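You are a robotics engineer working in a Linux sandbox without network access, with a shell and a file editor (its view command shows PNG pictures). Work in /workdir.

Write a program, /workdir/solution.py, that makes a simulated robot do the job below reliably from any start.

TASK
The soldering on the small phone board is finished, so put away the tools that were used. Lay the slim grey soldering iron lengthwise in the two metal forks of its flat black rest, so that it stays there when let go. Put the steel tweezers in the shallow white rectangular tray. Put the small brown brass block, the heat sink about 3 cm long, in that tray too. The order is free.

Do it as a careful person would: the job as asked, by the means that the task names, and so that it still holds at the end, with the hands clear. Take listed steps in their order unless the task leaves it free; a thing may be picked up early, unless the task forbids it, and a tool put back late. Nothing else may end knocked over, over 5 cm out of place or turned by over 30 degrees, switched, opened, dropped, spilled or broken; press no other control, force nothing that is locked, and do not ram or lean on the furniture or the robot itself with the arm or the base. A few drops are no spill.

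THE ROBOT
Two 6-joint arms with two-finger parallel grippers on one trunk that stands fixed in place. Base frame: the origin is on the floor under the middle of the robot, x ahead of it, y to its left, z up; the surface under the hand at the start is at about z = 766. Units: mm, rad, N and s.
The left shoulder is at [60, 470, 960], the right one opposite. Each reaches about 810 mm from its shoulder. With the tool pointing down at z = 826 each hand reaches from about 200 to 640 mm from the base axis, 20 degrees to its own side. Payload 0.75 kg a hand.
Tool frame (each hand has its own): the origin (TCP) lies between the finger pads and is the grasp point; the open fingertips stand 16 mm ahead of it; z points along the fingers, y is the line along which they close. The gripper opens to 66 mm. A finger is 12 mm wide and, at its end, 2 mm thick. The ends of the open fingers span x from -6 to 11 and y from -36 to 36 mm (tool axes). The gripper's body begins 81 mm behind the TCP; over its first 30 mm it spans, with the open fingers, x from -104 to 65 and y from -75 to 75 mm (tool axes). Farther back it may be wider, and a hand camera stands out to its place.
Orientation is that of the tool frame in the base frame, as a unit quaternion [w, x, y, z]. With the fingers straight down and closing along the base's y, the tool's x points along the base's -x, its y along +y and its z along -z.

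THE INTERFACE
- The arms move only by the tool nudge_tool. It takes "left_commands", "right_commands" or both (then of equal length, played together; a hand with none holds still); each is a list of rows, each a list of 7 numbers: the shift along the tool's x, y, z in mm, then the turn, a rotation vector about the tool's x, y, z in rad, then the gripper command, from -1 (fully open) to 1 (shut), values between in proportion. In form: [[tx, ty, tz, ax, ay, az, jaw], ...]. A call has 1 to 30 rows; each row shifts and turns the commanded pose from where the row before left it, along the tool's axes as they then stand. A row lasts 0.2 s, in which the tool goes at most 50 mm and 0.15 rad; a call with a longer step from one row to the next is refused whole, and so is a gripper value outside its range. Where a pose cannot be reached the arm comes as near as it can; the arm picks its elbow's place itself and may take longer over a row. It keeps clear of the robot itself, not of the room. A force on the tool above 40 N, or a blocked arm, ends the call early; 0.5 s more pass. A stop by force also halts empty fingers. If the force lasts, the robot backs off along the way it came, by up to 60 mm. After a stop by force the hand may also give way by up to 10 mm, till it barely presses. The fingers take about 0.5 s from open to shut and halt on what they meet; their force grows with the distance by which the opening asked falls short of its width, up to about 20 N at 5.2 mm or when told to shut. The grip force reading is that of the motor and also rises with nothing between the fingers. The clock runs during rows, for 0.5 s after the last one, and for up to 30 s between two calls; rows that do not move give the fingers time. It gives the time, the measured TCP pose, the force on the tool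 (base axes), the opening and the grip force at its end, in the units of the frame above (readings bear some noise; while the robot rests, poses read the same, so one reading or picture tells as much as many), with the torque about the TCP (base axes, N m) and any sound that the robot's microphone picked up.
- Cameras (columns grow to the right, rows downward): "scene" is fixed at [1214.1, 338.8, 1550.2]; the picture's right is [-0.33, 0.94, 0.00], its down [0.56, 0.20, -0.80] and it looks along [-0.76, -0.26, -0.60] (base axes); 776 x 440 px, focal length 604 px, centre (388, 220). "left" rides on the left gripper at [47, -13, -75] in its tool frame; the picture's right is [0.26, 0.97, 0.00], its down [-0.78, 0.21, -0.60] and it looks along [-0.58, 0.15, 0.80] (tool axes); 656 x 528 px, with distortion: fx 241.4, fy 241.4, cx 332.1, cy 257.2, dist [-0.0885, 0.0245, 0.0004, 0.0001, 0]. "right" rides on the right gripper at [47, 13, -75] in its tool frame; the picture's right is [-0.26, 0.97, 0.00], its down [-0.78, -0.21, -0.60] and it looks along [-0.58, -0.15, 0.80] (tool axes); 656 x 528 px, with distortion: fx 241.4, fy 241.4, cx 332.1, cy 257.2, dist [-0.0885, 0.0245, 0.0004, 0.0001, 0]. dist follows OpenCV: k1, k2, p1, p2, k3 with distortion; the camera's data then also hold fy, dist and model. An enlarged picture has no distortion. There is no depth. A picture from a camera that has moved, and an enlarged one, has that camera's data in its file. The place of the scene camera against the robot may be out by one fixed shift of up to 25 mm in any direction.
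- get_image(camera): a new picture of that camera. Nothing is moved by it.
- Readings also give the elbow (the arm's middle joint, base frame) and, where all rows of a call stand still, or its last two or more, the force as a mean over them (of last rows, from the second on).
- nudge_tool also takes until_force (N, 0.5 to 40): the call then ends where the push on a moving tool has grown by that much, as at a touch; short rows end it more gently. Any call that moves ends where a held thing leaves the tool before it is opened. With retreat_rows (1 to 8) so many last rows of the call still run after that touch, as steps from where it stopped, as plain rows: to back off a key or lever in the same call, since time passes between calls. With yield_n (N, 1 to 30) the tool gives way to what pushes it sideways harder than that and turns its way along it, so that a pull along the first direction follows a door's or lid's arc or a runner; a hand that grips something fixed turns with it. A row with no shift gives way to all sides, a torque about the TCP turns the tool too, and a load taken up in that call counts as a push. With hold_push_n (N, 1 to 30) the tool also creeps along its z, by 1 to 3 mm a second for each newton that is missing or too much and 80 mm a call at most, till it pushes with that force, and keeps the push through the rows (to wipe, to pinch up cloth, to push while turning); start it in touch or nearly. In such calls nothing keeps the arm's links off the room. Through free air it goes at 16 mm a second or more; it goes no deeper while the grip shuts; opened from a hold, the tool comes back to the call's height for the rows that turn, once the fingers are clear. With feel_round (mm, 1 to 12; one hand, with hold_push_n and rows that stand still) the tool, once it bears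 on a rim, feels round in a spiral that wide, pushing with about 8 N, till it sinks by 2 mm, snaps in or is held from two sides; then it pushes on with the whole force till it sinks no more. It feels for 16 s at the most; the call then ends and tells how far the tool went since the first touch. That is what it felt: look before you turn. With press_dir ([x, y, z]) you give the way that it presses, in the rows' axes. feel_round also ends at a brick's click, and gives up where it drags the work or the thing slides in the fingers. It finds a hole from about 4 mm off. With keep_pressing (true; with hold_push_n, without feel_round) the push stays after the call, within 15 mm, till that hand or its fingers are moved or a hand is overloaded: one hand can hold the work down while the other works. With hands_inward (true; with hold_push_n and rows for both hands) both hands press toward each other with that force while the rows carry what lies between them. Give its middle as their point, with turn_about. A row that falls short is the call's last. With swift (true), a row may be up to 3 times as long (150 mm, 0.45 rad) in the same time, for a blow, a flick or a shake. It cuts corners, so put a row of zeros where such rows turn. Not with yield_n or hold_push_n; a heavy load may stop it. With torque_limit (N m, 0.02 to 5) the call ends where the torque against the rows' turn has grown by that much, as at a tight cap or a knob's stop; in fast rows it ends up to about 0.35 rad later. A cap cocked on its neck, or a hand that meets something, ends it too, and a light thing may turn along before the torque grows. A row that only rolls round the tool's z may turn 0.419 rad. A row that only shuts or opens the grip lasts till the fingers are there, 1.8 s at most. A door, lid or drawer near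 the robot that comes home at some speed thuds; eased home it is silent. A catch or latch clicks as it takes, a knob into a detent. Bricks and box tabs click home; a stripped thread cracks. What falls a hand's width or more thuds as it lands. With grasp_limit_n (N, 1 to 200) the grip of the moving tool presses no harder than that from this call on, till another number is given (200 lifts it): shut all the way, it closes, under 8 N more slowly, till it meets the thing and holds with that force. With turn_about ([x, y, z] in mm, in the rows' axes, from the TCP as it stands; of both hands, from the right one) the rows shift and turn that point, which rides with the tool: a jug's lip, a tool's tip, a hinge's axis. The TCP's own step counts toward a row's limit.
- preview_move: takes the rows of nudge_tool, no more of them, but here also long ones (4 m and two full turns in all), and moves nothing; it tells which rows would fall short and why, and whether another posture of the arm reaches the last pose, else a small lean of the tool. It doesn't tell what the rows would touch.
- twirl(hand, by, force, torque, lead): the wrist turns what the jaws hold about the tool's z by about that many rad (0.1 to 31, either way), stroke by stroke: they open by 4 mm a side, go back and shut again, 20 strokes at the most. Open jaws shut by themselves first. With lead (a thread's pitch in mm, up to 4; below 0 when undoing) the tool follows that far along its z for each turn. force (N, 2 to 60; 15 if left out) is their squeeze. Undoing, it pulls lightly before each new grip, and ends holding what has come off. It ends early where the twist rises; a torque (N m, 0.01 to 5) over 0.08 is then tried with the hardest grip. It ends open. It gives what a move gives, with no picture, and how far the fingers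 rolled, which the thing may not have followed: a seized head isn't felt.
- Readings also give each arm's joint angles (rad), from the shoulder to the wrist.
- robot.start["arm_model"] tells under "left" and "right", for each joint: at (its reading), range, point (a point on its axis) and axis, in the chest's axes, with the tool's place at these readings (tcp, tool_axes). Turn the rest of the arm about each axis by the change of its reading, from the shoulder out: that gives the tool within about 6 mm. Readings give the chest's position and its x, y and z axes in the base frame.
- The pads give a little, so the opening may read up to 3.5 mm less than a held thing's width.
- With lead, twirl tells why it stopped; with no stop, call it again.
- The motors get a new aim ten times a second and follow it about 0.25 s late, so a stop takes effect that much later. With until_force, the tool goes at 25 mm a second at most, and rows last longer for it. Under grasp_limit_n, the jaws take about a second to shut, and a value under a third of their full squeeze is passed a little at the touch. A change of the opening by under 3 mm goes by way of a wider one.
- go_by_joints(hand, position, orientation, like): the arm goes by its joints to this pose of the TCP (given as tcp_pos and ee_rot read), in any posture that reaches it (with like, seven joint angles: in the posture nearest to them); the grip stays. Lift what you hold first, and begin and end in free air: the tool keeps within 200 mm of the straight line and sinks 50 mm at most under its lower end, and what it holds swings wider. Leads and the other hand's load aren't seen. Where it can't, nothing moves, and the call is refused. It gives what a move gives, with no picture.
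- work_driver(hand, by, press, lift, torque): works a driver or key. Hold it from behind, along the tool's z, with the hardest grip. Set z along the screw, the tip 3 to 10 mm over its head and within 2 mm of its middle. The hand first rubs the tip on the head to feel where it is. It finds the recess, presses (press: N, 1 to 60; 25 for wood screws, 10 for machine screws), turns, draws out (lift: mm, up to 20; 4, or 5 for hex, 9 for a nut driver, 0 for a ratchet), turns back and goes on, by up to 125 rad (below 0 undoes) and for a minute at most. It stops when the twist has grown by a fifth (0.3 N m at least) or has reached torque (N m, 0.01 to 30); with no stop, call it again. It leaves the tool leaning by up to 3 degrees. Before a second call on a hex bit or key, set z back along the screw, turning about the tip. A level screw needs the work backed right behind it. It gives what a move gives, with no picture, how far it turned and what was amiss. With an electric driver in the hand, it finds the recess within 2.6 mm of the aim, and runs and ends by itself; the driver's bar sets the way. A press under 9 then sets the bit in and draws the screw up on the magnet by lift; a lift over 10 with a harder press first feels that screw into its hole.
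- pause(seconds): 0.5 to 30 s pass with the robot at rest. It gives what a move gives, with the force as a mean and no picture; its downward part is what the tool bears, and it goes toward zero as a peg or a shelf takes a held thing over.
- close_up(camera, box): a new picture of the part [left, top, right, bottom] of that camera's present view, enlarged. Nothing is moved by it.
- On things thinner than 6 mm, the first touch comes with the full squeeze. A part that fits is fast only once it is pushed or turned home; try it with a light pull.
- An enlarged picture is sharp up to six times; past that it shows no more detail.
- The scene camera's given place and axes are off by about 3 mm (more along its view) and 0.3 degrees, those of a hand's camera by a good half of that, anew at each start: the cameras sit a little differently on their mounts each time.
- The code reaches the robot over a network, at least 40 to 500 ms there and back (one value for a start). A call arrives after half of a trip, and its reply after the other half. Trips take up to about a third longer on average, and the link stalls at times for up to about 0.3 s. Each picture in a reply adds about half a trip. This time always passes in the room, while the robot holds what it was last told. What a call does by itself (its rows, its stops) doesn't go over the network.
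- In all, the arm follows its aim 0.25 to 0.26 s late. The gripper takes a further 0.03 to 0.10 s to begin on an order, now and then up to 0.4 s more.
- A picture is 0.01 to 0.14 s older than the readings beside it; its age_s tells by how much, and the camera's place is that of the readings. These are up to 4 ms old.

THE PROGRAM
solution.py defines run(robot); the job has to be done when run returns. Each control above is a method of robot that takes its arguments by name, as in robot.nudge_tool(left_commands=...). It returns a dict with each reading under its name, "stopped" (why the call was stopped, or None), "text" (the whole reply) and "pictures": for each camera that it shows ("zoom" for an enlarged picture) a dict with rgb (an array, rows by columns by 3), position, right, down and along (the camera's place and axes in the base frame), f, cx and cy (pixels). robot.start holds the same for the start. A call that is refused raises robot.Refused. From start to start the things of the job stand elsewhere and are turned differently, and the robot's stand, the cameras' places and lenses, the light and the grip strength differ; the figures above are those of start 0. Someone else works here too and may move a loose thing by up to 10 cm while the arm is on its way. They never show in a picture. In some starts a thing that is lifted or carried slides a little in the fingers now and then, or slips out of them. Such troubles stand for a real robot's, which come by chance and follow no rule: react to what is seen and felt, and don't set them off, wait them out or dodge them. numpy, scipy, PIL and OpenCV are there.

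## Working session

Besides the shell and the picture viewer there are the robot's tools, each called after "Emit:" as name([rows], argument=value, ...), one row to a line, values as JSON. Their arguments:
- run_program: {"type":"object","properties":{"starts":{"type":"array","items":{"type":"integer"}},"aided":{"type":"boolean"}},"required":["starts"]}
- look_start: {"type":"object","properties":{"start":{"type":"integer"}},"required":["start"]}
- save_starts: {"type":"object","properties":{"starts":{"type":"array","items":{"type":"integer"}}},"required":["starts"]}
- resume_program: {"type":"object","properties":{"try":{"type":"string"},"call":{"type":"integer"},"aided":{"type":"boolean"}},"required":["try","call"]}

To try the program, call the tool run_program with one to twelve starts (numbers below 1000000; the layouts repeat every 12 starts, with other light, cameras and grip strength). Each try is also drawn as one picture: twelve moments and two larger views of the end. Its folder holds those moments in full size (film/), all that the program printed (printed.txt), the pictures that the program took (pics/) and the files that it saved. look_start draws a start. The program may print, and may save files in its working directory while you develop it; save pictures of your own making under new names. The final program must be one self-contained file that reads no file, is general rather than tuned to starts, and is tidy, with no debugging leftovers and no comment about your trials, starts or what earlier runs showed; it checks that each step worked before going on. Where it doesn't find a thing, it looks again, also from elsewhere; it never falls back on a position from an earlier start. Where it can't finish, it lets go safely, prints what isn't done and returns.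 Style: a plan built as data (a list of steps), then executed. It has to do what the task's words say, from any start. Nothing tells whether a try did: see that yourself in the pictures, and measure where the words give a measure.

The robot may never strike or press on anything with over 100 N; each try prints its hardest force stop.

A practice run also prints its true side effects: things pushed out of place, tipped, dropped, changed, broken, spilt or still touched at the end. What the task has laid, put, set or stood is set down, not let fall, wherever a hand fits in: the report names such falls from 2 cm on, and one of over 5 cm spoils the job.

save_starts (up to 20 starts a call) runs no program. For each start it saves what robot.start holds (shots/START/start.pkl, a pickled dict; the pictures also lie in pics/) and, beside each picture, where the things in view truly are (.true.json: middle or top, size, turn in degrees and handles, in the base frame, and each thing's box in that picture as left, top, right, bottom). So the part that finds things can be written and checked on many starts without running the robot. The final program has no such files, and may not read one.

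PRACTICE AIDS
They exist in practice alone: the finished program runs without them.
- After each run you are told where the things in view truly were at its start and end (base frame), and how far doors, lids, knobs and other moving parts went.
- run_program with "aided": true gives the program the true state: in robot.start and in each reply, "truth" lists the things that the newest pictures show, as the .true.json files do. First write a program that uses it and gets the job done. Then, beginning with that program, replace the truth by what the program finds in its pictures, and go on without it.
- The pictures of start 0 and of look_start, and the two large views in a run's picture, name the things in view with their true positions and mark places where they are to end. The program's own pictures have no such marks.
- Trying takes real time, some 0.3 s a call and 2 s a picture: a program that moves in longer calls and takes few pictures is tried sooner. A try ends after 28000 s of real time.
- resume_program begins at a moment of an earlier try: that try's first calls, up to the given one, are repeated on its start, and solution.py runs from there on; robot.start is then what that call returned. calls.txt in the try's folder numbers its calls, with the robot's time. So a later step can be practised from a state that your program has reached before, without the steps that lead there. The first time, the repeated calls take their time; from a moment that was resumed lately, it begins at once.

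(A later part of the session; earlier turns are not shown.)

```bash
cd /workdir && cat src/55_plan.py src/60_work.py; cat dev/devtail.py dev/build.py
```

```text
# ---------------------------------------------------------------- where to grip, and where to set down

Grasp = namedtuple("Grasp", "arm hold tool")           # tool: the tool's pose in the thing's frame
OPEN_BY, RELEASE_BY = 15.0, 8.0                        # how much wider than the thing the fingers come and go


def finger_points(opening):
    points = np.array([(x, opening / 2 + y, z) for z in (16, 12, 7, 0, -10, -22) for y in (0, 3.3 - 0.13 * z)
                       for x in np.linspace(-4.1 + 0.18 * z, 13.3 - 0.3 * z, 5)])
    return np.vstack([points, points * (1, -1, 1)])


def distance(points, kind, pose):
    """How near the points come to a thing; below 0 where they are inside one of its boxes."""
    points = pose.inverse()(points)[:, None]
    if not kind.boxes:
        return norm(points - kind.points[::9]).min() - 1.5
    low, high = np.transpose(kind.boxes, (1, 0, 2))
    return np.maximum(low - points, points - high).max(-1).min()


def posture(arm, tool):
    """The cost of a tool pose: for the arm's strain, for leaning, and for bringing the gripper's body low."""
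    headroom = tool(np.vstack(BODY))[:, 2].min() - MAT
    if headroom < 24:
        return np.inf
    lean = np.arccos(np.clip(-tool.R[2, 2], -1, 1))
    return arm.strain(tool.moved(-arm.offset)) + (lean / 0.3) ** 2 + (max(0, 55 - headroom) / 15) ** 2


def ways_to_grip(kind, pose):
    """Tool poses that put the pads on a thing, each with its cost and its hold."""
    leans = np.arange(-20, 26 if kind.rolls else 46, 5) * DEG
    skews = np.array([0, -7, 7, -14, 14]) * DEG
    for hold, side, lean, skew in product(kind.holds, (1, -1), leans, skews):
        across, point = side * pose.R @ hold.across, pose(hold.point)
        if abs(across[2]) < 0.6:
            yaw = bearing(across) - np.pi / 2 + (0 if kind.rolls else skew)
            axes = pointing(yaw, lean)
            tool = Pose(point - axes @ PAD, axes)
            tool = tool.raised(point[2] - hold.depth - tool(TIP_CORNERS)[:, 2].min())
            if kind.rolls:
                tool = tool.swung(point, skew * pose.R[:, 0]).raised(6 * abs(skew))
            yield hold.cost + abs(skew) * (6 if kind.rolls else 20), hold, tool


def seat_in_forks():
    """The iron's pose in the rest's frame: its barrel in the low fork, the waist of its grip in the high one."""
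    waist, length = 28.0, FORK_SEATS[1, 0] - FORK_SEATS[0, 0]
    low, high = FORK_SEATS + np.outer(iron_radius([waist - length, waist]), UP)
    axes = turn(-np.arcsin(unit(high - low)[2]) * EY)
    return Pose(high - waist * axes[:, 0], axes)


def berths_in_forks(pose, outline, others):
    """Poses in the rest's frame for the iron, each with its cost."""
    return [(0.0, seat_in_forks() @ Pose(0 * UP, turn(roll * DEG * EX))) for roll in range(-40, 41, 4)]


def lies_in_forks(kind, pose):
    """Whether the iron, at this pose in the rest's frame, lies on the seats of both forks."""
    if abs(pose.R[0, 0]) < 0.95:
        return False
    spots = (FORK_SEATS[:, 0] - pose.p[0]) / pose.R[0, 0]
    off = pose(np.outer(spots, EX)) - FORK_SEATS - np.outer(iron_radius(spots), UP)
    return spots.min() < -20 and spots.max() > 10 and (abs(off) < (1, FORK_GAP - 3, 4)).all()


def berths_in_tray(pose, outline, others):
    """Poses in the tray's frame for a thing that now has this one, each with a cost for the lack of room round it."""
    up = np.eye(3)[abs(pose.R[2]).argmax()]
    up = pose.R @ up * np.sign(pose.R[2] @ up)
    flat = turn(unit(np.cross(up, UP)) * np.arccos(min(up[2], 1))) @ pose.R
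    outline = outline @ flat.T
    height = TRAY_FLOOR - outline[:, 2].min()
    outline = outline[outline[:, 2] + height < TRAY_RIM + 3, :2].astype(np.float32)
    outline = along(ring(cv2.convexHull(outline)[:, 0]), 3.0)[0]
    taken = KDTree(np.vstack([others[:, :2], (999, 999)]))
    berths = []
    for yaw in wrap(np.arange(0, 2 * np.pi, 3 / norm(outline).max())):
        points = outline @ turn(yaw * UP)[:2, :2].T
        low, high = -TRAY_INSIDE - points.min(0), TRAY_INSIDE - points.max(0)
        if (low < high).all():
            spots = lattice(np.linspace(low[0], high[0], 25), np.linspace(low[1], high[1], 15))
            room = np.minimum(np.minimum(spots - low, high - spots).min(1),
                              taken.query(spots[:, None] + points)[0].min(1) - 1.5)
            if room.max() > 0:
                berths.append((30 / (1 + room.max()) + 0.4 * abs(yaw),
                               level(*spots[room.argmax()], height, yaw) @ Pose(0 * UP, flat)))
    return berths


def lies_in_tray(kind, pose):
    """Whether a thing, at this pose in the tray's frame, lies on the floor within the walls."""
    points = pose(kind.points)
    return (abs(points[:, :2]) < TRAY_INSIDE + 2).all() and pose.p[2] < TRAY_RIM - 1


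# ---------------------------------------------------------------- looking

class Eyes:
    """Takes the pictures and keeps track of where the things are."""

    STATIONS = {"left": ((380, 140, 950, 0), (500, 130, 940, 15)), "right": ((360, -70, 950, 0), (440, -70, 940, 15))}
    SEEN = 0.4                                          # the least support with which a thing counts as seen

    def __init__(self, robot, arms):
        self.robot, self.arms = robot, arms
        self.scene = View(robot.start["pictures"]["scene"])
        self.bench, self.views, self.tops, self.places = None, [], [], {}

    def close_up(self, camera, whole, box):
        return CloseUp(self.robot.close_up(camera=camera, box=[float(v) for v in box])["pictures"]["zoom"], whole)

    def scene_part(self, corner, zoom):
        size = np.array(self.scene.rgb.shape[1::-1])
        corner = np.clip(corner, 0, size - size / zoom)
        view = self.close_up("scene", self.scene, [*corner, *(corner + size / zoom)])
        for arm in self.arms:
            tool = arm.tool
            for part in finger_parts(arm.opening, False):
                view.hide(tool(part))
        return view

    def scene_tiles(self):
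        size = np.array(self.scene.rgb.shape[1::-1])
        corners = self.scene.project(lattice((280, 720), (-230, 340), (MAT,))).clip(0, size)
        spans = zip(corners.min(0), corners.max(0), size / 3)
        return [self.scene_part(corner, 3) for corner in
                lattice(*(np.linspace(a, b - tile, int((b - a - 5) / (tile - 4)) + 1) for a, b, tile in spans))]

    def scene_around(self, points):
        size, at = np.array(self.scene.rgb.shape[1::-1]), self.scene.project(points)
        zoom = np.clip((size / (np.ptp(at, axis=0) + 24)).min(), 1, 5)
        return self.scene_part((at.min(0) + at.max(0) - size / zoom) / 2, zoom)

    def hand_views(self, arm, enlarged=False):
        """What a hand's camera shows, posed by the arm's readings, with the fingers left out."""
        tool = arm.tool
        views = [View(self.robot.get_image(camera=arm.name)["pictures"][arm.name])]
        views[0].pose = tool @ arm.mount
        if enlarged:
            height, width = views[0].rgb.shape[:2]
            views.append(self.close_up(arm.name, views[0], [width / 4, 0, width * 3 / 4, height / 2]))
        return views

    @staticmethod
    def mask(arm, views):
        for view, part in product(views, finger_parts(arm.opening, True)):
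            view.hide((view.pose @ arm.mount.inverse())(part))

    def locate(self, arm, view):
        """Locate a hand's view on the map, and let the arm learn from it."""
        covariance = self.bench.locate(view, 7)
        if covariance is None:
            covariance = self.bench.locate(view, 25)
        LOG("  locate", arm.name, arm.read.p, None if covariance is None else ((view.pose @ arm.mount.inverse() - arm.tool) * [1, 1, 1, 57, 57, 57], np.sqrt(np.diag(covariance))[:3]), quiet=1)  #DEV
        if covariance is not None:
            arm.fixes.append(Fix(arm.read, view.pose, covariance))
        view.pose = arm.tool @ arm.mount

    def survey(self, shift=0.0):
        """Picture the whole bench: with the scene camera while the arms are out of its way, then from both hands."""
        for arm in self.arms:
            arm.park()
        tiles, shots = self.scene_tiles(), []
        for arm in self.arms:
            for x, y, z, lean in self.STATIONS[arm.name]:
                arm.move(Pose(np.array([x - abs(shift) / 2, y + arm.side * shift, z]), pointing(0, lean * DEG)))
                shots.append((arm, arm.read, self.hand_views(arm, enlarged=True)))
            arm.park()
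        if self.bench is None:
            for arm in self.arms:
                arm.calibrate([view for owner, _, views in shots if owner is arm for view in views])
        for arm, _, views in shots:
            self.mask(arm, views)
        self.views = tiles + [view for *_, views in shots for view in views]
        if self.bench is None:
            self.draw_map(tiles, [views[0] for *_, views in shots])
        for arm, read, (view, _) in shots:
            covariance = self.bench.locate(view, 7)
            LOG("  survey", arm.name, read.p, None if covariance is None else ((view.pose @ arm.mount.inverse() - read) * [1, 1, 1, 57, 57, 57], np.sqrt(np.diag(covariance))[:3]), quiet=1)  #DEV
            if covariance is not None:
                arm.fixes.append(Fix(read, view.pose, covariance))
                arm.offset = arm.error(read)
        self.tops = [TopView(tiles)] + [TopView(views) for *_, views in shots]
        SAVE("survey", (self.views, len(tiles)))  #DEV

    def draw_map(self, tiles, views):
        """Make the bench map from the scene camera's tiles and the hands' views, to the scale of the tray."""
        bench = Bench(tiles)
        located = [view for view in views if bench.locate(view, 35) is not None]
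        if len(located) < 2:
            raise Setback("the hands' pictures do not match the scene camera's")
        bench.settle(located)
        for view in set(views) - set(located):
            bench.locate(view, 50)
        tray = detect(TRAY, [TopView([view]) for view in located], self.views)
        if tray:
            size = fit(TRAY.shape, tray, self.views, (9, 9, 6, 0.1, 0.1, 0.1), 1.5, stretch=0.015).scale
            LOG("scale", size)  #DEV
            scaled = bench.rescale(1 / size)
            for view in views:
                view.pose = scaled(view.pose)
        self.bench = bench

    def screens(self, kind):
        return [(other, pose) for other, pose in self.places.items() if other.boxes and other is not kind]

    def find(self, kind):
        """Find a thing in the last survey, or else in new ones from other places."""
        for shift in (None, 0, 70, 140):
            if shift is not None:
                self.survey(shift)
            pose = self.tops and detect(kind, self.tops, self.views, self.screens(kind))
            if pose:
                self.places[kind] = pose
                SHOW("find " + kind.name, [v for v in self.views if v.sees(pose.p[None])[0]][::2], kind.shape, pose)  #DEV
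                return
        raise Setback(f"the {kind.name} is nowhere to be seen")

    def lose(self, kind, why):
        """Forget where a thing was, and the survey that showed it there. Gives the setback to raise."""
        self.places.pop(kind, None)
        self.tops = []
        return Setback(f"the {kind.name} {why}")

    def look(self, arm, *kinds):
        """A view from the hand, and one from the scene camera of the hand's load and of these things."""
        views = self.hand_views(arm)
        self.mask(arm, views)
        self.locate(arm, views[0])
        points = [self.places[kind](kind.points) for kind in kinds]
        if arm.load:
            points.append((arm.tool @ arm.grip)(arm.load.points))
        return views + [self.scene_around(np.vstack(points))]

    def confirm(self, kind, views, doubt=1.0):
        """See that a thing is still about where it was, and measure its place anew."""
        freedom = np.array([2, 2, 1, 1e-3 if kind.rolls else 0.01, 0.01, 2 / kind.radius]) * doubt
        found = best(fit(kind.shape, self.places[kind], views, freedom, reach * doubt, screens=self.screens(kind))
                     for reach in (1.2, 2.5))
        LOG("confirm", kind.name, round(found.support, 2), (found.pose - self.places[kind]) * [1, 1, 1, 57, 57, 57], found.pose.p)  #DEV
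        SHOW("confirm %s %.2f" % (kind.name, found.support), views, kind.shape, found.pose)  #DEV
        if found.support < self.SEEN:
            raise self.lose(kind, "is not where it was")
        self.places[kind] = found.pose
        return found.pose

    def inspect(self, arm, views):
        """See that the hand still has its load, and measure how it sits in the fingers."""
        tool, kind = arm.tool, arm.load
        freedom = (5, 0.7, 4, 0.01, 0.15, 3 / kind.radius)
        slips = [np.array([x, 0, z, 0, pitch, 0]) for x, z, pitch in
                 ((0, 0, 0), (-6, 0, 0), (6, 0, 0), (0, 4, 0), (0, 0, -0.15), (0, 0, 0.15))]
        fits = [fit(kind.gripped, tool @ arm.grip.moved(slip), views, freedom, 2.5, tool.R, self.screens(kind))
                for slip in slips]
        found = best(fits) if best(fits).support > fits[0].support + 0.02 else fits[0]
        LOG("inspect", kind.name, [round(f.support, 2) for f in fits], (tool.inverse() @ found.pose - arm.grip) * [1, 1, 1, 57, 57, 57], found.pose.p, "opening", arm.opening)  #DEV
        SHOW("inspect %s %.2f" % (kind.name, found.support), views, kind.gripped, found.pose)  #DEV
        if found.support < 0.3:
            raise self.lose(kind, "is not in the fingers")
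        arm.grip = tool.inverse() @ found.pose


# ---------------------------------------------------------------- the steps of a job

# A job: the thing, its home, the berths that it may take there, the test that it lies well,
# and how high above the mat it is carried.
Job = namedtuple("Job", "thing home berths lies_well height")


class Worker:
    def __init__(self, robot):
        self.arms = [Arm(robot, "left"), Arm(robot, "right")]
        self.eyes = Eyes(robot, self.arms)
        self.places = self.eyes.places
        self.grasp = self.berth = None

    def berths(self, job, pose, outline):
        home = self.places[job.home].inverse()
        others = [(home @ place)(kind.points) for kind, place in self.places.items()
                  if kind.holds and kind is not job.thing]
        return job.berths(home @ pose, outline, np.vstack(others + [np.zeros((0, 3))]))

    def best_berth(self, job, berths, arm, grip):
        costs = [cost + posture(arm, self.places[job.home] @ berth @ grip.inverse()) for cost, berth in berths]
        return (min(costs), berths[np.argmin(costs)][1]) if berths else (np.inf, None)

    def done(self, job):
        return job.lies_well(job.thing, self.places[job.home].inverse() @ self.places[job.thing])

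    def find(self, job):
        for kind in (job.home, job.thing):
            if kind not in self.places:
                self.eyes.find(kind)

    def choose_grasp(self, job):
        """Take the hand and the grip that are easiest both where the thing lies and where it is to go."""
        pose, options = self.places[job.thing], []
        others = [item for item in self.places.items() if item[0] is not job.thing]
        for (cost, hold, tool), arm in product(ways_to_grip(job.thing, pose), self.arms):
            cost += posture(arm, tool)
            if cost < np.inf:
                fingers = tool(finger_points(hold.width + OPEN_BY)) + 2 * UP
                room = min(distance(fingers, kind, place) for kind, place in others)
                options.append((cost + 0.3 * max(0, 6 - room) ** 2, Grasp(arm, hold, pose.inverse() @ tool)))
        berths = sorted(self.berths(job, pose, job.thing.points), key=lambda berth: berth[0])[:24]
        least, self.grasp = np.inf, None
        for cost, grasp in sorted(options, key=lambda option: option[0]):
            if cost < least:
                cost += self.best_berth(job, berths, grasp.arm, grasp.tool.inverse())[0]
            if cost < least:
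                least, self.grasp = cost, grasp
        if self.grasp is None:
            raise self.eyes.lose(job.thing, f"cannot be brought to the {job.home.name}")
        LOG("grasp", self.grasp.arm.name, self.grasp.hold, least, POSE(self.grasp.arm, pose @ self.grasp.tool))  #DEV

    def approach(self, job):
        """Bring the open fingers down round the thing, by stages, looking again at each."""
        arm, hold, tool = self.grasp
        arm.travel((self.places[job.thing] @ tool).raised(70))
        arm.open(hold.width + OPEN_BY)
        for height, pace, within in ((40, 15, 3.0), (17, 8, 0.8), (4, 5, 0.8)):
            arm.move((self.places[job.thing] @ tool).raised(height), pace, within)
            self.eyes.confirm(job.thing, self.eyes.look(arm, job.thing))
        arm.move(self.places[job.thing] @ tool, 3, 0.7, strokes=3)

    def take(self, job):
        arm, hold, _ = self.grasp
        LOG("at grasp", arm.tool - self.places[job.thing] @ self.grasp.tool)  #DEV
        grip = arm.tool.inverse() @ self.places[job.thing]
        arm.open(0, rows=8)
        LOG("closed", arm.opening)  #DEV
        arm.load, arm.grip = job.thing, Pose(grip.p - grip(hold.point) * EY, grip.R)
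        arm.move(arm.tool.raised(14), 4, 3.0)
        self.eyes.inspect(arm, self.eyes.look(arm))

    def carry(self, job):
        arm, hold, _ = self.grasp
        fingers = arm.grip.inverse()(finger_points(hold.width + RELEASE_BY))
        berths = self.berths(job, arm.tool @ arm.grip, np.vstack([job.thing.points, fingers]))
        cost, self.berth = self.best_berth(job, berths, arm, arm.grip)
        if cost == np.inf:
            raise Setback(f"there is no room for the {job.thing.name}")
        LOG("berth", cost, self.berth.p, bearing(self.berth.R[:, 0]) / DEG, POSE(arm, self.places[job.home] @ self.berth @ arm.grip.inverse()))  #DEV
        for pose in (arm.tool @ arm.grip, self.places[job.home] @ self.berth):
            arm.move(pose.raised(MAT + job.height - pose.p[2]) @ arm.grip.inverse(), 16, 3.0)

    def set_down(self, job):
        """Lower the thing into its berth by stages, looking before each at its home and at how it is held."""
        arm = self.grasp.arm
        for height, pace, strokes in ((20 if job.thing.rolls else 14, 6, 5), (4, 4, 3), (0, 3, 2)):
            views = self.eyes.look(arm, job.home)
            self.eyes.inspect(arm, views)
            goal = self.eyes.confirm(job.home, views) @ self.berth
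            arm.move(goal.raised(height) @ arm.grip.inverse(), pace, 0.8, strokes)
        LOG("at berth", arm.tool @ arm.grip - goal)  #DEV

    def let_go(self, job):
        arm, hold, _ = self.grasp
        self.places[job.thing], arm.load, self.eyes.tops = arm.tool @ arm.grip, None, []
        arm.open(hold.width + RELEASE_BY, rows=8)
        arm.move(arm.tool.raised(40), 7, 5.0)

    def check(self, job):
        views = self.eyes.look(self.grasp.arm, job.home, job.thing)
        self.eyes.confirm(job.home, views)
        self.eyes.confirm(job.thing, views, doubt=2.0)
        LOG("check", self.done(job), (self.places[job.home].inverse() @ self.places[job.thing] - self.berth) * [1, 1, 1, 57, 57, 57])  #DEV
        if not self.done(job):
            raise Setback(f"the {job.thing.name} does not lie well")
        self.grasp.arm.park()


JOBS = [Job(IRON, REST, berths_in_forks, lies_in_forks, 74),
        Job(TWEEZERS, TRAY, berths_in_tray, lies_in_tray, 30),
        Job(BLOCK, TRAY, berths_in_tray, lies_in_tray, 38)]
STEPS = [Worker.find, Worker.choose_grasp, Worker.approach, Worker.take, Worker.carry, Worker.set_down,
         Worker.let_go, Worker.check]


def run(robot):
    worker = Worker(robot)
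    for job in JOBS:
        worker.find(job)
    for job in JOBS:
        try:
            for step in STEPS:
                LOG("STEP", step.__name__, job.thing.name, quiet=1)  #DEV
                step(worker, job)
        except Setback as why:
            print(why)
            return


# ======== development only
import pickle, time, traceback
np.set_printoptions(suppress=True, precision=2, linewidth=200)
_D = dict(f=None, ims=[], n=0, clock=0, calls=0, truth={}, t0=time.time())
def LOG(*a, quiet=0):
    if _D['f'] is None: _D['f'] = open('log.txt', 'w')
    def c(x):
        if isinstance(x, Pose): return f"{x.p}@{bearing(x.R[:,0])/DEG:.1f},{x.R[2,:2]/DEG}"
        if isinstance(x, (list, tuple)): return '(' + ' '.join(map(c, x)) + ')'
        if isinstance(x, (float, np.floating)): return f"{x:.3f}".rstrip('0')
        return str(x)
    print(f"{_D['calls']} {_D['clock']:.0f}s", *map(c, a), file=_D['f'], flush=True)
def POSE(arm, t):
    r = arm.reading(t)
    return f"{t.p} yaw {bearing(t.R[:,1])/DEG-90:.0f} z {t.R[:,2]} span {norm(arm.wrist(r)-arm.shoulder):.0f} q {arm.joints(r)[0]}"
def _pack(v):
    return dict(rgb=cv2.imencode('.png', v.rgb)[1], clear=cv2.imencode('.png', v.clear)[1], pose=tuple(v.pose), focal=v.focal, centre=v.centre, dist=v.dist, white=v.white)
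def SAVE(name, x):
    _D['n'] += 1
    pickle.dump(([_pack(v) for v in x[0]],) + tuple(x[1:]), open(f"{name}{_D['calls']:03d}.pkl", 'wb'))
def SHOW(text, views, shape, pose):
    row = []
    if not text.startswith('find'): SAVE(text.replace(' ', '_')[:14] + '_', (views, text, tuple(pose)))
    for view in views[:2]:
        u = view.project(pose(shape(pose.inverse()(view.pose.p))[0]))
        lo = np.maximum(u.min(0) - 40, 0); hi = np.minimum(u.max(0) + 40, view.rgb.shape[1::-1])
        if (hi - lo).min() < 20: lo, hi = np.zeros(2), np.array(view.rgb.shape[1::-1], float)
        k = ((400, 260) / (hi - lo)).min(); lo = (lo + hi) / 2 - np.array((200, 130)) / k
        im = cv2.warpAffine((255 * (view.rgb / 255.) ** .75).astype(np.uint8), np.array([[k, 0, -k * lo[0]], [0, k, -k * lo[1]]]), (400, 260))
        for a in ((u - lo) * k)[::2]: cv2.circle(im, tuple((a.clip(-1e4, 1e4) * 4).round().astype(int).tolist()), 3, (255, 0, 0), -1, cv2.LINE_AA, 2)
        row.append(im)
    while len(row) < 2: row.append(np.zeros((260, 400, 3), np.uint8))
    im = np.hstack(row); cv2.putText(im, f"{_D['calls']} {text}", (4, 14), 0, .5, (255, 255, 0), 1)
    cv2.imwrite(f"show{len(_D['ims']):03d}_{_D['calls']}.jpg", im[..., ::-1]); _D['ims'].append(0)
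class _Spy:
    def __init__(s, r): s.r = r; s.start = r.start; s.Refused = r.Refused
    def __getattr__(s, n):
        def f(**k):
            r = getattr(s.r, n)(**k); _D['calls'] += 1; _D['clock'] = r.get('clock', _D['clock'])
            for h in ('left', 'right'):
                if h + '_commands' in k and norm(np.array(r[h + '_ft_force'])) > 32: LOG('    force', r[h + '_ft_force'])
            for t in r.get('truth') or []:
                if t['name'] in ('soldering iron', 'iron rest', 'steel tweezers', 'parts tray', 'brass heat sink'):
                    key = t['name'], 'top' in t; v = [*t.get('centre', t.get('top')), t.get('yaw')]
                    if _D['truth'].get(key) != v: LOG('    TRUTH', t['name'], v); _D['truth'][key] = v
            return r
        return f
_run = run
def run(robot):
    try: _run(_Spy(robot))
    except Exception: LOG(traceback.format_exc()); raise
    finally: LOG('END real', time.time() - _D['t0'], 'cpu', time.process_time())
import glob,sys
s=''.join(open(f).read() for f in sorted(glob.glob('/workdir/src/*.py')))
if sys.argv[1:]==['final']: s=''.join(l for l in s.splitlines(True) if not l.rstrip().endswith('#DEV'))
else: s+=open('/workdir/dev/devtail.py').read()
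compile(s,'solution.py','exec');open('/workdir/solution.py','w').write(s);print(len(s.splitlines()),'lines')
```

```bash
cd /workdir && ls runs; ls runs/006*; for d in runs/006*; do echo $d; cat $d/printed.txt | head -20; done; cat shots/0/pics/*scene*.true.json 2>/dev/null | head -120
```

```text
002_start5
002_start9
003_start0
003_start5
004_start2
004_start6
004_start7
004_start9
005_start0
006_start1
006_start2
006_start4
006_start7
runs/006_start1:
calls.txt
confirm_solder_028.pkl
confirm_solder_032.pkl
confirm_solder_039.pkl
film
film.png
log.txt
pics
printed.txt
show000_21.jpg
show001_21.jpg
show002_28.jpg
show003_32.jpg
show004_39.jpg
solution.py
survey021.pkl

runs/006_start2:
calls.txt
confirm_iron_r_048.pkl
confirm_iron_r_052.pkl
confirm_iron_r_056.pkl
confirm_iron_r_062.pkl
confirm_solder_027.pkl
confirm_solder_030.pkl
confirm_solder_035.pkl
confirm_solder_062.pkl
film
film.png
inspect_solder_043.pkl
inspect_solder_048.pkl
inspect_solder_052.pkl
inspect_solder_056.pkl
log.txt
pics
printed.txt
show000_21.jpg
show001_21.jpg
show002_27.jpg
show003_30.jpg
show004_35.jpg
show005_43.jpg
show006_48.jpg
show007_48.jpg
show008_52.jpg
show009_52.jpg
show010_56.jpg
show011_56.jpg
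show012_62.jpg
show013_62.jpg
solution.py
survey021.pkl

runs/006_start4:
calls.txt
confirm_iron_r_051.pkl
confirm_iron_r_056.pkl
confirm_iron_r_061.pkl
confirm_iron_r_067.pkl
confirm_solder_027.pkl
confirm_solder_033.pkl
confirm_solder_040.pkl
confirm_solder_067.pkl
film
film.png
inspect_solder_046.pkl
inspect_solder_051.pkl
inspect_solder_056.pkl
inspect_solder_061.pkl
log.txt
pics
printed.txt
show000_22.jpg
show001_22.jpg
show002_27.jpg
show003_33.jpg
show004_40.jpg
show005_46.jpg
show006_51.jpg
show007_51.jpg
show008_56.jpg
show009_56.jpg
show010_61.jpg
show011_61.jpg
show012_67.jpg
show013_67.jpg
solution.py
survey022.pkl

runs/006_start7:
calls.txt
confirm_iron_r_059.pkl
confirm_iron_r_066.pkl
confirm_iron_r_071.pkl
confirm_iron_r_077.pkl
confirm_solder_029.pkl
confirm_solder_036.pkl
confirm_solder_043.pkl
confirm_solder_077.pkl
film
film.png
inspect_solder_052.pkl
inspect_solder_059.pkl
inspect_solder_066.pkl
inspect_solder_071.pkl
log.txt
pics
printed.txt
show000_23.jpg
show001_23.jpg
show002_29.jpg
show003_36.jpg
show004_43.jpg
show005_52.jpg
show006_59.jpg
show007_59.jpg
show008_66.jpg
show009_66.jpg
show010_71.jpg
show011_71.jpg
show012_77.jpg
show013_77.jpg
solution.py
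survey023.pkl
runs/006_start1
the right arm was held up
runs/006_start2
runs/006_start4
runs/006_start7
{"time_s": 0.0, "things": [{"name": "soldering iron", "centre": [362.0, -36.0, 776.0], "size": [18.0, 191.0, 17.0], "yaw": -27.0, "tilt": 27, "foot_top_z": [759.0, 793.0], "box": [319, 228, 387, 268]}, {"name": "iron rest", "top": [446.0, -51.0, 803.0], "size": [200.0, 22.0], "yaw": 150.0}, {"name": "steel tweezers", "centre": [411.0, 149.0, 775.0], "size": [12.0, 120.0, 10.0], "yaw": 173.0, "tilt": 0, "foot_top_z": [769.0, 780.0], "box": [404, 277, 467, 294]}, {"name": "parts tray", "top": [460.0, 220.0, 770.0], "size": [110.0, 70.0], "yaw": -92.0}, {"name": "brass heat sink", "centre": [596.0, 89.0, 774.0], "size": [27.0, 21.0, 9.0], "yaw": -32.0, "tilt": 0, "foot_top_z": [770.0, 779.0], "box": [360, 343, 377, 360]}, {"name": "iron rest", "centre": [457.0, -57.0, 801.0], "size": [70.0, 170.0, 43.0], "yaw": -119.0, "tilt": 7, "foot_top_z": [769.0, 833.0], "box": [271, 242, 368, 301]}, {"name": "dirty usb cable", "centre": [454.0, -117.0, 771.0], "corners": [[662.0, 20.0, 770.0], [662.0, 20.0, 770.0], [316.0, -227.0, 769.0], [371.0, -295.0, 763.0]], "top_z": 774.0, "box": [235, 215, 331, 371]}, {"name": "round opening pick", "centre": [445.0, -150.0, 770.0], "size": [38.0, 43.0, 1.0], "yaw": -90.0, "tilt": 0, "foot_top_z": [770.0, 770.0], "box": [270, 256, 290, 270]}, {"name": "red backing film", "centre": [465.0, -140.0, 770.0], "size": [57.0, 76.0, 0.0], "yaw": -90.0, "tilt": 1, "foot_top_z": [770.0, 771.0], "box": [270, 259, 290, 280]}, {"name": "sim holder", "centre": [400.0, 74.0, 772.0], "size": [16.0, 14.0, 2.0], "yaw": -83.0, "tilt": 0, "foot_top_z": [771.0, 773.0], "box": [393, 270, 403, 277]}, {"name": "shield can", "centre": [424.0, 66.0, 772.0], "size": [8.0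, 8.0, 2.0], "yaw": -83.0, "tilt": 0, "foot_top_z": [771.0, 773.0]}, {"name": "brown usb-c plug", "centre": [495.0, -168.0, 769.0], "size": [10.0, 6.0, 17.0], "yaw": -76.0, "tilt": 90, "foot_top_z": [766.0, 772.0], "box": [256, 271, 263, 280]}, {"name": "black usb-c plug", "centre": [411.0, -238.0, 763.0], "size": [10.0, 6.0, 17.0], "yaw": -86.0, "tilt": 90, "foot_top_z": [760.0, 766.0], "box": [244, 239, 254, 251]}, {"name": "cable tag", "centre": [395.0, -245.0, 762.0], "size": [7.0, 13.0, 5.0], "yaw": -90.0, "tilt": 0, "foot_top_z": [760.0, 765.0]}, {"name": "glue cap", "centre": [334.0, -259.0, 767.0], "size": [10.0, 10.0, 34.0], "yaw": -93.0, "tilt": 98, "foot_top_z": [759.0, 774.0], "box": [252, 217, 264, 225]}, {"name": "glue tube", "centre": [392.0, -262.0, 775.0], "size": [38.0, 23.0, 112.0], "yaw": -93.0, "tilt": 98, "foot_top_z": [756.0, 794.0], "box": [218, 222, 257, 252]}]}
```

```bash
cd /workdir && tail -n 60 solution.py; cat dev/S.py
```

```text
        if isinstance(x, Pose): return f"{x.p}@{bearing(x.R[:,0])/DEG:.1f},{x.R[2,:2]/DEG}"
        if isinstance(x, (list, tuple)): return '(' + ' '.join(map(c, x)) + ')'
        if isinstance(x, (float, np.floating)): return f"{x:.3f}".rstrip('0')
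        return str(x)
    print(f"{_D['calls']} {_D['clock']:.0f}s", *map(c, a), file=_D['f'], flush=True)
def POSE(arm, t):
    r = arm.reading(t)
    return f"{t.p} yaw {bearing(t.R[:,1])/DEG-90:.0f} z {t.R[:,2]} span {norm(arm.wrist(r)-arm.shoulder):.0f} q {arm.joints(r)[0]}"
def _pack(v):
    return dict(rgb=cv2.imencode('.png', v.rgb)[1], clear=cv2.imencode('.png', v.clear)[1], pose=tuple(v.pose), focal=v.focal, centre=v.centre, dist=v.dist, white=v.white)
def SAVE(name, x):
    _D['n'] += 1
    pickle.dump(([_pack(v) for v in x[0]],) + tuple(x[1:]), open(f"{name}{_D['calls']:03d}.pkl", 'wb'))
def SHOW(text, views, shape, pose):
    row = []
    if not text.startswith('find'): SAVE(text.replace(' ', '_')[:14] + '_', (views, text, tuple(pose)))
    for view in views[:2]:
        u = view.project(pose(shape(pose.inverse()(view.pose.p))[0]))
        lo = np.maximum(u.min(0) - 40, 0); hi = np.minimum(u.max(0) + 40, view.rgb.shape[1::-1])
        if (hi - lo).min() < 20: lo, hi = np.zeros(2), np.array(view.rgb.shape[1::-1], float)
        k = ((400, 260) / (hi - lo)).min(); lo = (lo + hi) / 2 - np.array((200, 130)) / k
        im = cv2.warpAffine((255 * (view.rgb / 255.) ** .75).astype(np.uint8), np.array([[k, 0, -k * lo[0]], [0, k, -k * lo[1]]]), (400, 260))
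        for a in ((u - lo) * k)[::2]: cv2.circle(im, tuple((a.clip(-1e4, 1e4) * 4).round().astype(int).tolist()), 3, (255, 0, 0), -1, cv2.LINE_AA, 2)
        row.append(im)
    while len(row) < 2: row.append(np.zeros((260, 400, 3), np.uint8))
    im = np.hstack(row); cv2.putText(im, f"{_D['calls']} {text}", (4, 14), 0, .5, (255, 255, 0), 1)
    cv2.imwrite(f"show{len(_D['ims']):03d}_{_D['calls']}.jpg", im[..., ::-1]); _D['ims'].append(0)
class _Spy:
    def __init__(s, r): s.r = r; s.start = r.start; s.Refused = r.Refused
    def __getattr__(s, n):
        def f(**k):
            r = getattr(s.r, n)(**k); _D['calls'] += 1; _D['clock'] = r.get('clock', _D['clock'])
            for h in ('left', 'right'):
                if h + '_commands' in k and norm(np.array(r[h + '_ft_force'])) > 32: LOG('    force', r[h + '_ft_force'])
            for t in r.get('truth') or []:
                if t['name'] in ('soldering iron', 'iron rest', 'steel tweezers', 'parts tray', 'brass heat sink'):
                    key = t['name'], 'top' in t; v = [*t.get('centre', t.get('top')), t.get('yaw')]
                    if _D['truth'].get(key) != v: LOG('    TRUTH', t['name'], v); _D['truth'][key] = v
            return r
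        return f
_run = run
def run(robot):
    try: _run(_Spy(robot))
    except Exception: LOG(traceback.format_exc()); raise
    finally: LOG('END real', time.time() - _D['t0'], 'cpu', time.process_time())

_run2 = run
def run(robot):
    global seat_in_forks, JOBS
    key = round(robot.start['left_tcp_pos'][0])
    waist, roll, hx = {367: (55., 0, 5), 396: (28., 12, -22), 397: (28., 12, -22), 313: (28., -12, -22), 350: (55., -12, 5)}[key]
    def seat():
        length = 83
        low, high = FORK_SEATS + np.outer(iron_radius([waist - length, waist]), UP)
        axes = turn(-np.arcsin(unit(high - low)[2]) * EY)
        return Pose(high - waist * axes[:, 0], axes)
    IRON.holds = [Hold((hx, 0, 0), EY, 13.6, 5.0, 0)]
    JOBS = [Job(IRON, REST, lambda *a: [(0., seat() @ Pose(0 * UP, turn(roll * DEG * EX)))], lies_in_forks, 74)]
    LOG('variant', waist, roll, hx)
    _run2(robot)
import glob,pickle,json,time,sys,os
exec(compile(''.join(open(f).read() for f in sorted(glob.glob('/workdir/src/*.py'))),'/workdir/built.py','exec'))
open('/workdir/built.py','w').write(''.join(open(f).read() for f in sorted(glob.glob('/workdir/src/*.py'))))
np.set_printoptions(suppress=True,precision=2,linewidth=190)
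def save(n,im): cv2.imwrite(f'/workdir/view/{n}.png',im[...,::-1] if im.ndim==3 else im)
def qm(q):
    from scipy.spatial.transform import Rotation as Rot
    return Rot.from_quat([q[1],q[2],q[3],q[0]]).as_matrix()
def grid(ims,cols):
    H=max(i.shape[0] for i in ims);W=max(i.shape[1] for i in ims);M=np.zeros(((len(ims)+cols-1)//cols*H,cols*W,3),np.uint8)
    for k,i in enumerate(ims): M[k//cols*H:k//cols*H+i.shape[0],k%cols*W:k%cols*W+i.shape[1]]=i
    return M
def truth(s):
    seen={}
    for c in ['scene','left','right']:
        for t in json.load(open(f'/workdir/shots/{s}/pics/000_{c}.true.json'))['things']:
            seen.setdefault((t['name'],'top' in t),t)
    return seen
def overlay(view,items,size=520,pad=8,gamma=.7):
    U=[view.project(p(s*sh(p.inverse()(view.pose.p)/s)[0])) for sh,p,s in items]
    lo=np.vstack(U).min(0)-pad;hi=np.vstack(U).max(0)+pad
    lo=np.maximum(lo,0);hi=np.minimum(hi,view.rgb.shape[1::-1])
    if (hi-lo).min()<5: return np.zeros((5,5,3),np.uint8)
    k=size/(hi-lo).max();M=np.array([[k,0,-k*lo[0]],[0,k,-k*lo[1]]])
    im=cv2.warpAffine((255*(view.rgb/255.)**gamma).astype(np.uint8),M,tuple(((hi-lo)*k).astype(int)),flags=cv2.INTER_CUBIC)
    for u,c in zip(U,((255,0,0),(0,255,0),(255,0,255),(255,255,0))):
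        for a in (u-lo)*k: cv2.circle(im,tuple((a.clip(-1e4,1e4)*4).round().astype(int).tolist()),3,c,-1,cv2.LINE_AA,2)
    return im
def LOG(*a,quiet=0):
    def c(x):
        if isinstance(x, Pose): return f"{x.p}@{bearing(x.R[:,0])/DEG:.1f},{x.R[2,:2]/DEG}"
        if isinstance(x, (list, tuple)): return '(' + ' '.join(map(c, x)) + ')'
        if isinstance(x, (float, np.floating)): return f"{x:.3f}".rstrip('0')
        return str(x)
    print(*map(c,a))
def unpack(d):
    v=View.__new__(View);v.__dict__.update(d);v.rgb=cv2.imdecode(d['rgb'],-1);v.clear=cv2.imdecode(d['clear'],-1);v.pose=Pose(*d['pose']);return v
def load(f):
    x=pickle.load(open(f,'rb'));return ([unpack(d) for d in x[0]],)+tuple(x[1:])
```

View /workdir/runs/006_start7/film.png

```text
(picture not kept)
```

```bash
cd /workdir && grep -v "stroke\|locate" runs/006_start7/log.txt | cut -c1-220; ls runs/006_start7/film runs/006_start7/pics | tr '\n' ' '
```

```text
0 0s variant 55. -12 5
1 2s     TRUTH soldering iron (363. -36. 776. -26.)
1 2s     TRUTH iron rest (446. -51. 803. 150.)
1 2s     TRUTH steel tweezers (411. 148. 775. 173.)
1 2s     TRUTH parts tray (460. 220. 770. -92.)
1 2s     TRUTH brass heat sink (539. 139. 774. -108.)
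1 2s     TRUTH iron rest (458. -57. 800. -119.)
10 11s     TRUTH parts tray (460. 220. 774. -90.)
23 29s mount left [-2.15 -1.63  1.6 ] 0.924
23 29s mount right [ 0.33 -1.65  1.57] 0.83
23 29s detect tray (0.65 0.57 0.53 0.47 0.45 0.44 0.43 0.42 0.4 0.4) (0.74 0.47 0.32 0.26) (0.739 [450.35 223.43 768.69]@90.0,[-1.93  1.14])
23 29s scale 1.021
23 29s   survey left [380.8 139.9 949.9] ([-6.4   5.17 -0.29  3.77 -1.38 -2.75] [1.3  0.9  0.65])
23 29s   survey left [499.8 130.1 937.6] ([-9.43  2.66  0.04  4.03 -1.84 -2.  ] [1.6  0.92 0.7 ])
23 29s   survey right [358.2 -70.6 948.3] ([-15.46   8.61   1.96   3.66   0.26  -4.46] [1.67 0.93 0.55])
23 29s   survey right [439.5 -68.3 937.6] ([-15.61   7.17   1.44   4.47   0.31  -3.79] [1.3  0.68 0.44])
23 29s detect iron rest (0.7 0.61 0.57 0.54 0.49 0.47 0.45 0.43 0.42 0.42) (0.71 0.71 0.39 0.49) (0.71 [448.98 -56.94 784.76]@-30.1,[4.21 3.45])
23 29s detect soldering iron (0.69 0.63 0.54 0.53 0.5 0.48 0.41 0.37 0.37 0.35) (0.74 0.73 0.4 0.52) (0.745 [352.52 -34.06 776.44]@64.9,[ 3.53 -0.03])
23 29s STEP find soldering iron
23 29s STEP choose_grasp soldering iron
23 29s grasp left ((5 0 0) [0. 1. 0.] 13.6 5. 0) 19.365 [352.58 -27.03 790.09] yaw 64 z [ 0.29  0.05 -0.96] span 561 q [-1.11  1.15  0.78  0.25  1.13 -2.4 ]
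23 29s STEP approach soldering iron
29 69s confirm soldering iron 0.77 [-0.2   0.07 -0.2   0.07 -0.04  0.02] [352.32 -33.99 776.25]
36 78s confirm soldering iron 0.76 [ 0.04 -0.07  0.01 -0.05  0.02  0.03] [352.36 -34.06 776.26]
43 87s confirm soldering iron 0.77 [ 0.1  -0.1   0.08 -0.04  0.02  0.07] [352.46 -34.16 776.33]
46 93s     TRUTH iron rest (458. -58. 800. -119.)
46 93s STEP take soldering iron
46 93s at grasp [-0.02 -0.32  1.55 -0.   -0.   -0.  ]
47 96s     TRUTH soldering iron (364. -37. 776. -28.)
47 96s     TRUTH iron rest (445. -51. 803. 150.)
47 96s     TRUTH iron rest (457. -57. 800. -120.)
47 96s closed 13.8
48 98s     TRUTH soldering iron (363. -34. 781. -28.)
49 100s     TRUTH soldering iron (364. -36. 787. -28.)
50 102s     TRUTH soldering iron (364. -36. 788. -28.)
52 102s inspect soldering iron (0.86 0.86 0.86 0.86 0.36 0.4) [0.56 0.29 0.82 0.02 0.09 1.87] [352.97 -33.99 788.57] opening 13.8
52 102s STEP carry soldering iron
52 102s berth 6.965 [-28.     0.    23.06] 0. [431.22 -41.16 820.86] yaw -30 z [-0.03 -0.42 -0.91] span 575 q [-0.82  1.18  0.64 -0.43  1.02 -0.22]
53 106s     TRUTH soldering iron (363. -34. 840. -28.)
54 112s     TRUTH soldering iron (400. -42. 840. -81.)
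55 118s     TRUTH soldering iron (431. -44. 837. -121.)
56 120s     TRUTH soldering iron (432. -44. 839. -122.)
57 122s     TRUTH soldering iron (432. -43. 840. -121.)
57 122s STEP set_down soldering iron
59 122s inspect soldering iron (0.79 0.79 0.78 0.79 0.52 0.79) [ 0.35  0.05  1.08 -0.01 -0.84 -1.28] [421.42 -42.68 840.21] opening 13.6
59 122s confirm iron rest 0.56 [-1.2   0.67  0.62 -0.15 -0.78  0.22] [447.78 -56.28 785.38]
60 124s     TRUTH soldering iron (432. -44. 829. -124.)
61 126s     TRUTH soldering iron (432. -43. 825. -123.)
62 128s     TRUTH soldering iron (431. -43. 824. -123.)
63 129s     TRUTH soldering iron (432. -43. 825. -123.)
64 131s     TRUTH soldering iron (432. -43. 824. -123.)
65 131s     TRUTH soldering iron (432. -42. 824. -123.)
66 131s     TRUTH soldering iron (431. -42. 824. -123.)
66 131s inspect soldering iron (0.74 0.75 0.74 0.76 0.62 0.69) [ 2.26  0.04 -0.05 -0.    0.5  -0.22] [419.27 -40.94 823.8 ] opening 13.6
66 131s confirm iron rest 0.55 [ 0.2   0.1   0.3  -0.14 -0.13  0.15] [447.99 -56.18 785.68]
67 134s     TRUTH soldering iron (433. -43. 808. -124.)
68 136s     TRUTH soldering iron (434. -44. 808. -124.)
69 138s     TRUTH soldering iron (434. -44. 809. -124.)
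71 138s inspect soldering iron (0.68 0.69 0.63 0.68 0.51 0.69) [-0.73  0.06  0.36  0.   -0.19  0.05] [421.97 -42.81 808.59] opening 13.6
71 138s confirm iron rest 0.61 [-0.36 -0.05 -0.3   0.14  0.06 -0.01] [447.63 -56.23 785.39]
72 140s     TRUTH soldering iron (434. -43. 809. -124.)
73 142s     TRUTH soldering iron (434. -44. 810. -123.)
73 142s at berth [ 0.68 -0.07  3.1   0.    0.    0.01]
73 142s STEP let_go soldering iron
74 145s     TRUTH soldering iron (431. -44. 806. -116.)
74 145s     TRUTH iron rest (456. -57. 800. -120.)
75 148s STEP check soldering iron
77 148s confirm iron rest 0.6 [ 0.03 -0.01 -0.03 -0.07  0.09 -0.14] [447.66 -56.24 785.35]
77 148s confirm soldering iron 0.65 [-0.43 -0.06 -2.49 -0.56  0.22  6.92] [421.17 -42.84 806.47]
77 148s check True [ 0.29 -0.07  0.6   0.19  0.48  7.41]
80 157s END real 326.912 cpu 42.258
runs/006_start7/film: 00_0s.png 01_14s.png 02_22s.png 03_64s.png 04_75s.png 05_87s.png 06_93s.png 07_106s.png 08_118s.png 09_134s.png 10_142s.png 11_157s.png  runs/006_start7/pics: 000_left.json 000_left.png 000_right.json 000_right.png 000_scene.json 000_scene.png 005_zoom.json 005_zoom.png 006_zoom.json 006_zoom.png 007_zoom.json 007_zoom.png 008_zoom.json 008_zoom.png 009_zoom.json 009_zoom.png 010_zoom.json 010_zoom.png 012_left.json 012_left.png 013_zoom.json 013_zoom.png 016_left.json 016_left.png 017_zoom.json 017_zoom.png 021_right.json 021_right.png 022_zoom.json 022_zoom.png 024_right.json 024_right.png 025_zoom.json 025_zoom.png 034_left.json 034_left.png 035_zoom.json 035_zoom.png 042_left.json 042_left.png 043_zoom.json 043_zoom.png 051_left.json 051_left.png 052_zoom.json 052_zoom.png 062_left.json 062_left.png 063_zoom.json 063_zoom.png 072_left.json 072_left.png 073_zoom.json 073_zoom.png 080_left.json 080_left.png 081_zoom.json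 081_zoom.png 086_left.json 086_left.png 087_zoom.json 087_zoom.png 093_left.json 093_left.png 094_zoom.json 094_zoom.png 
```

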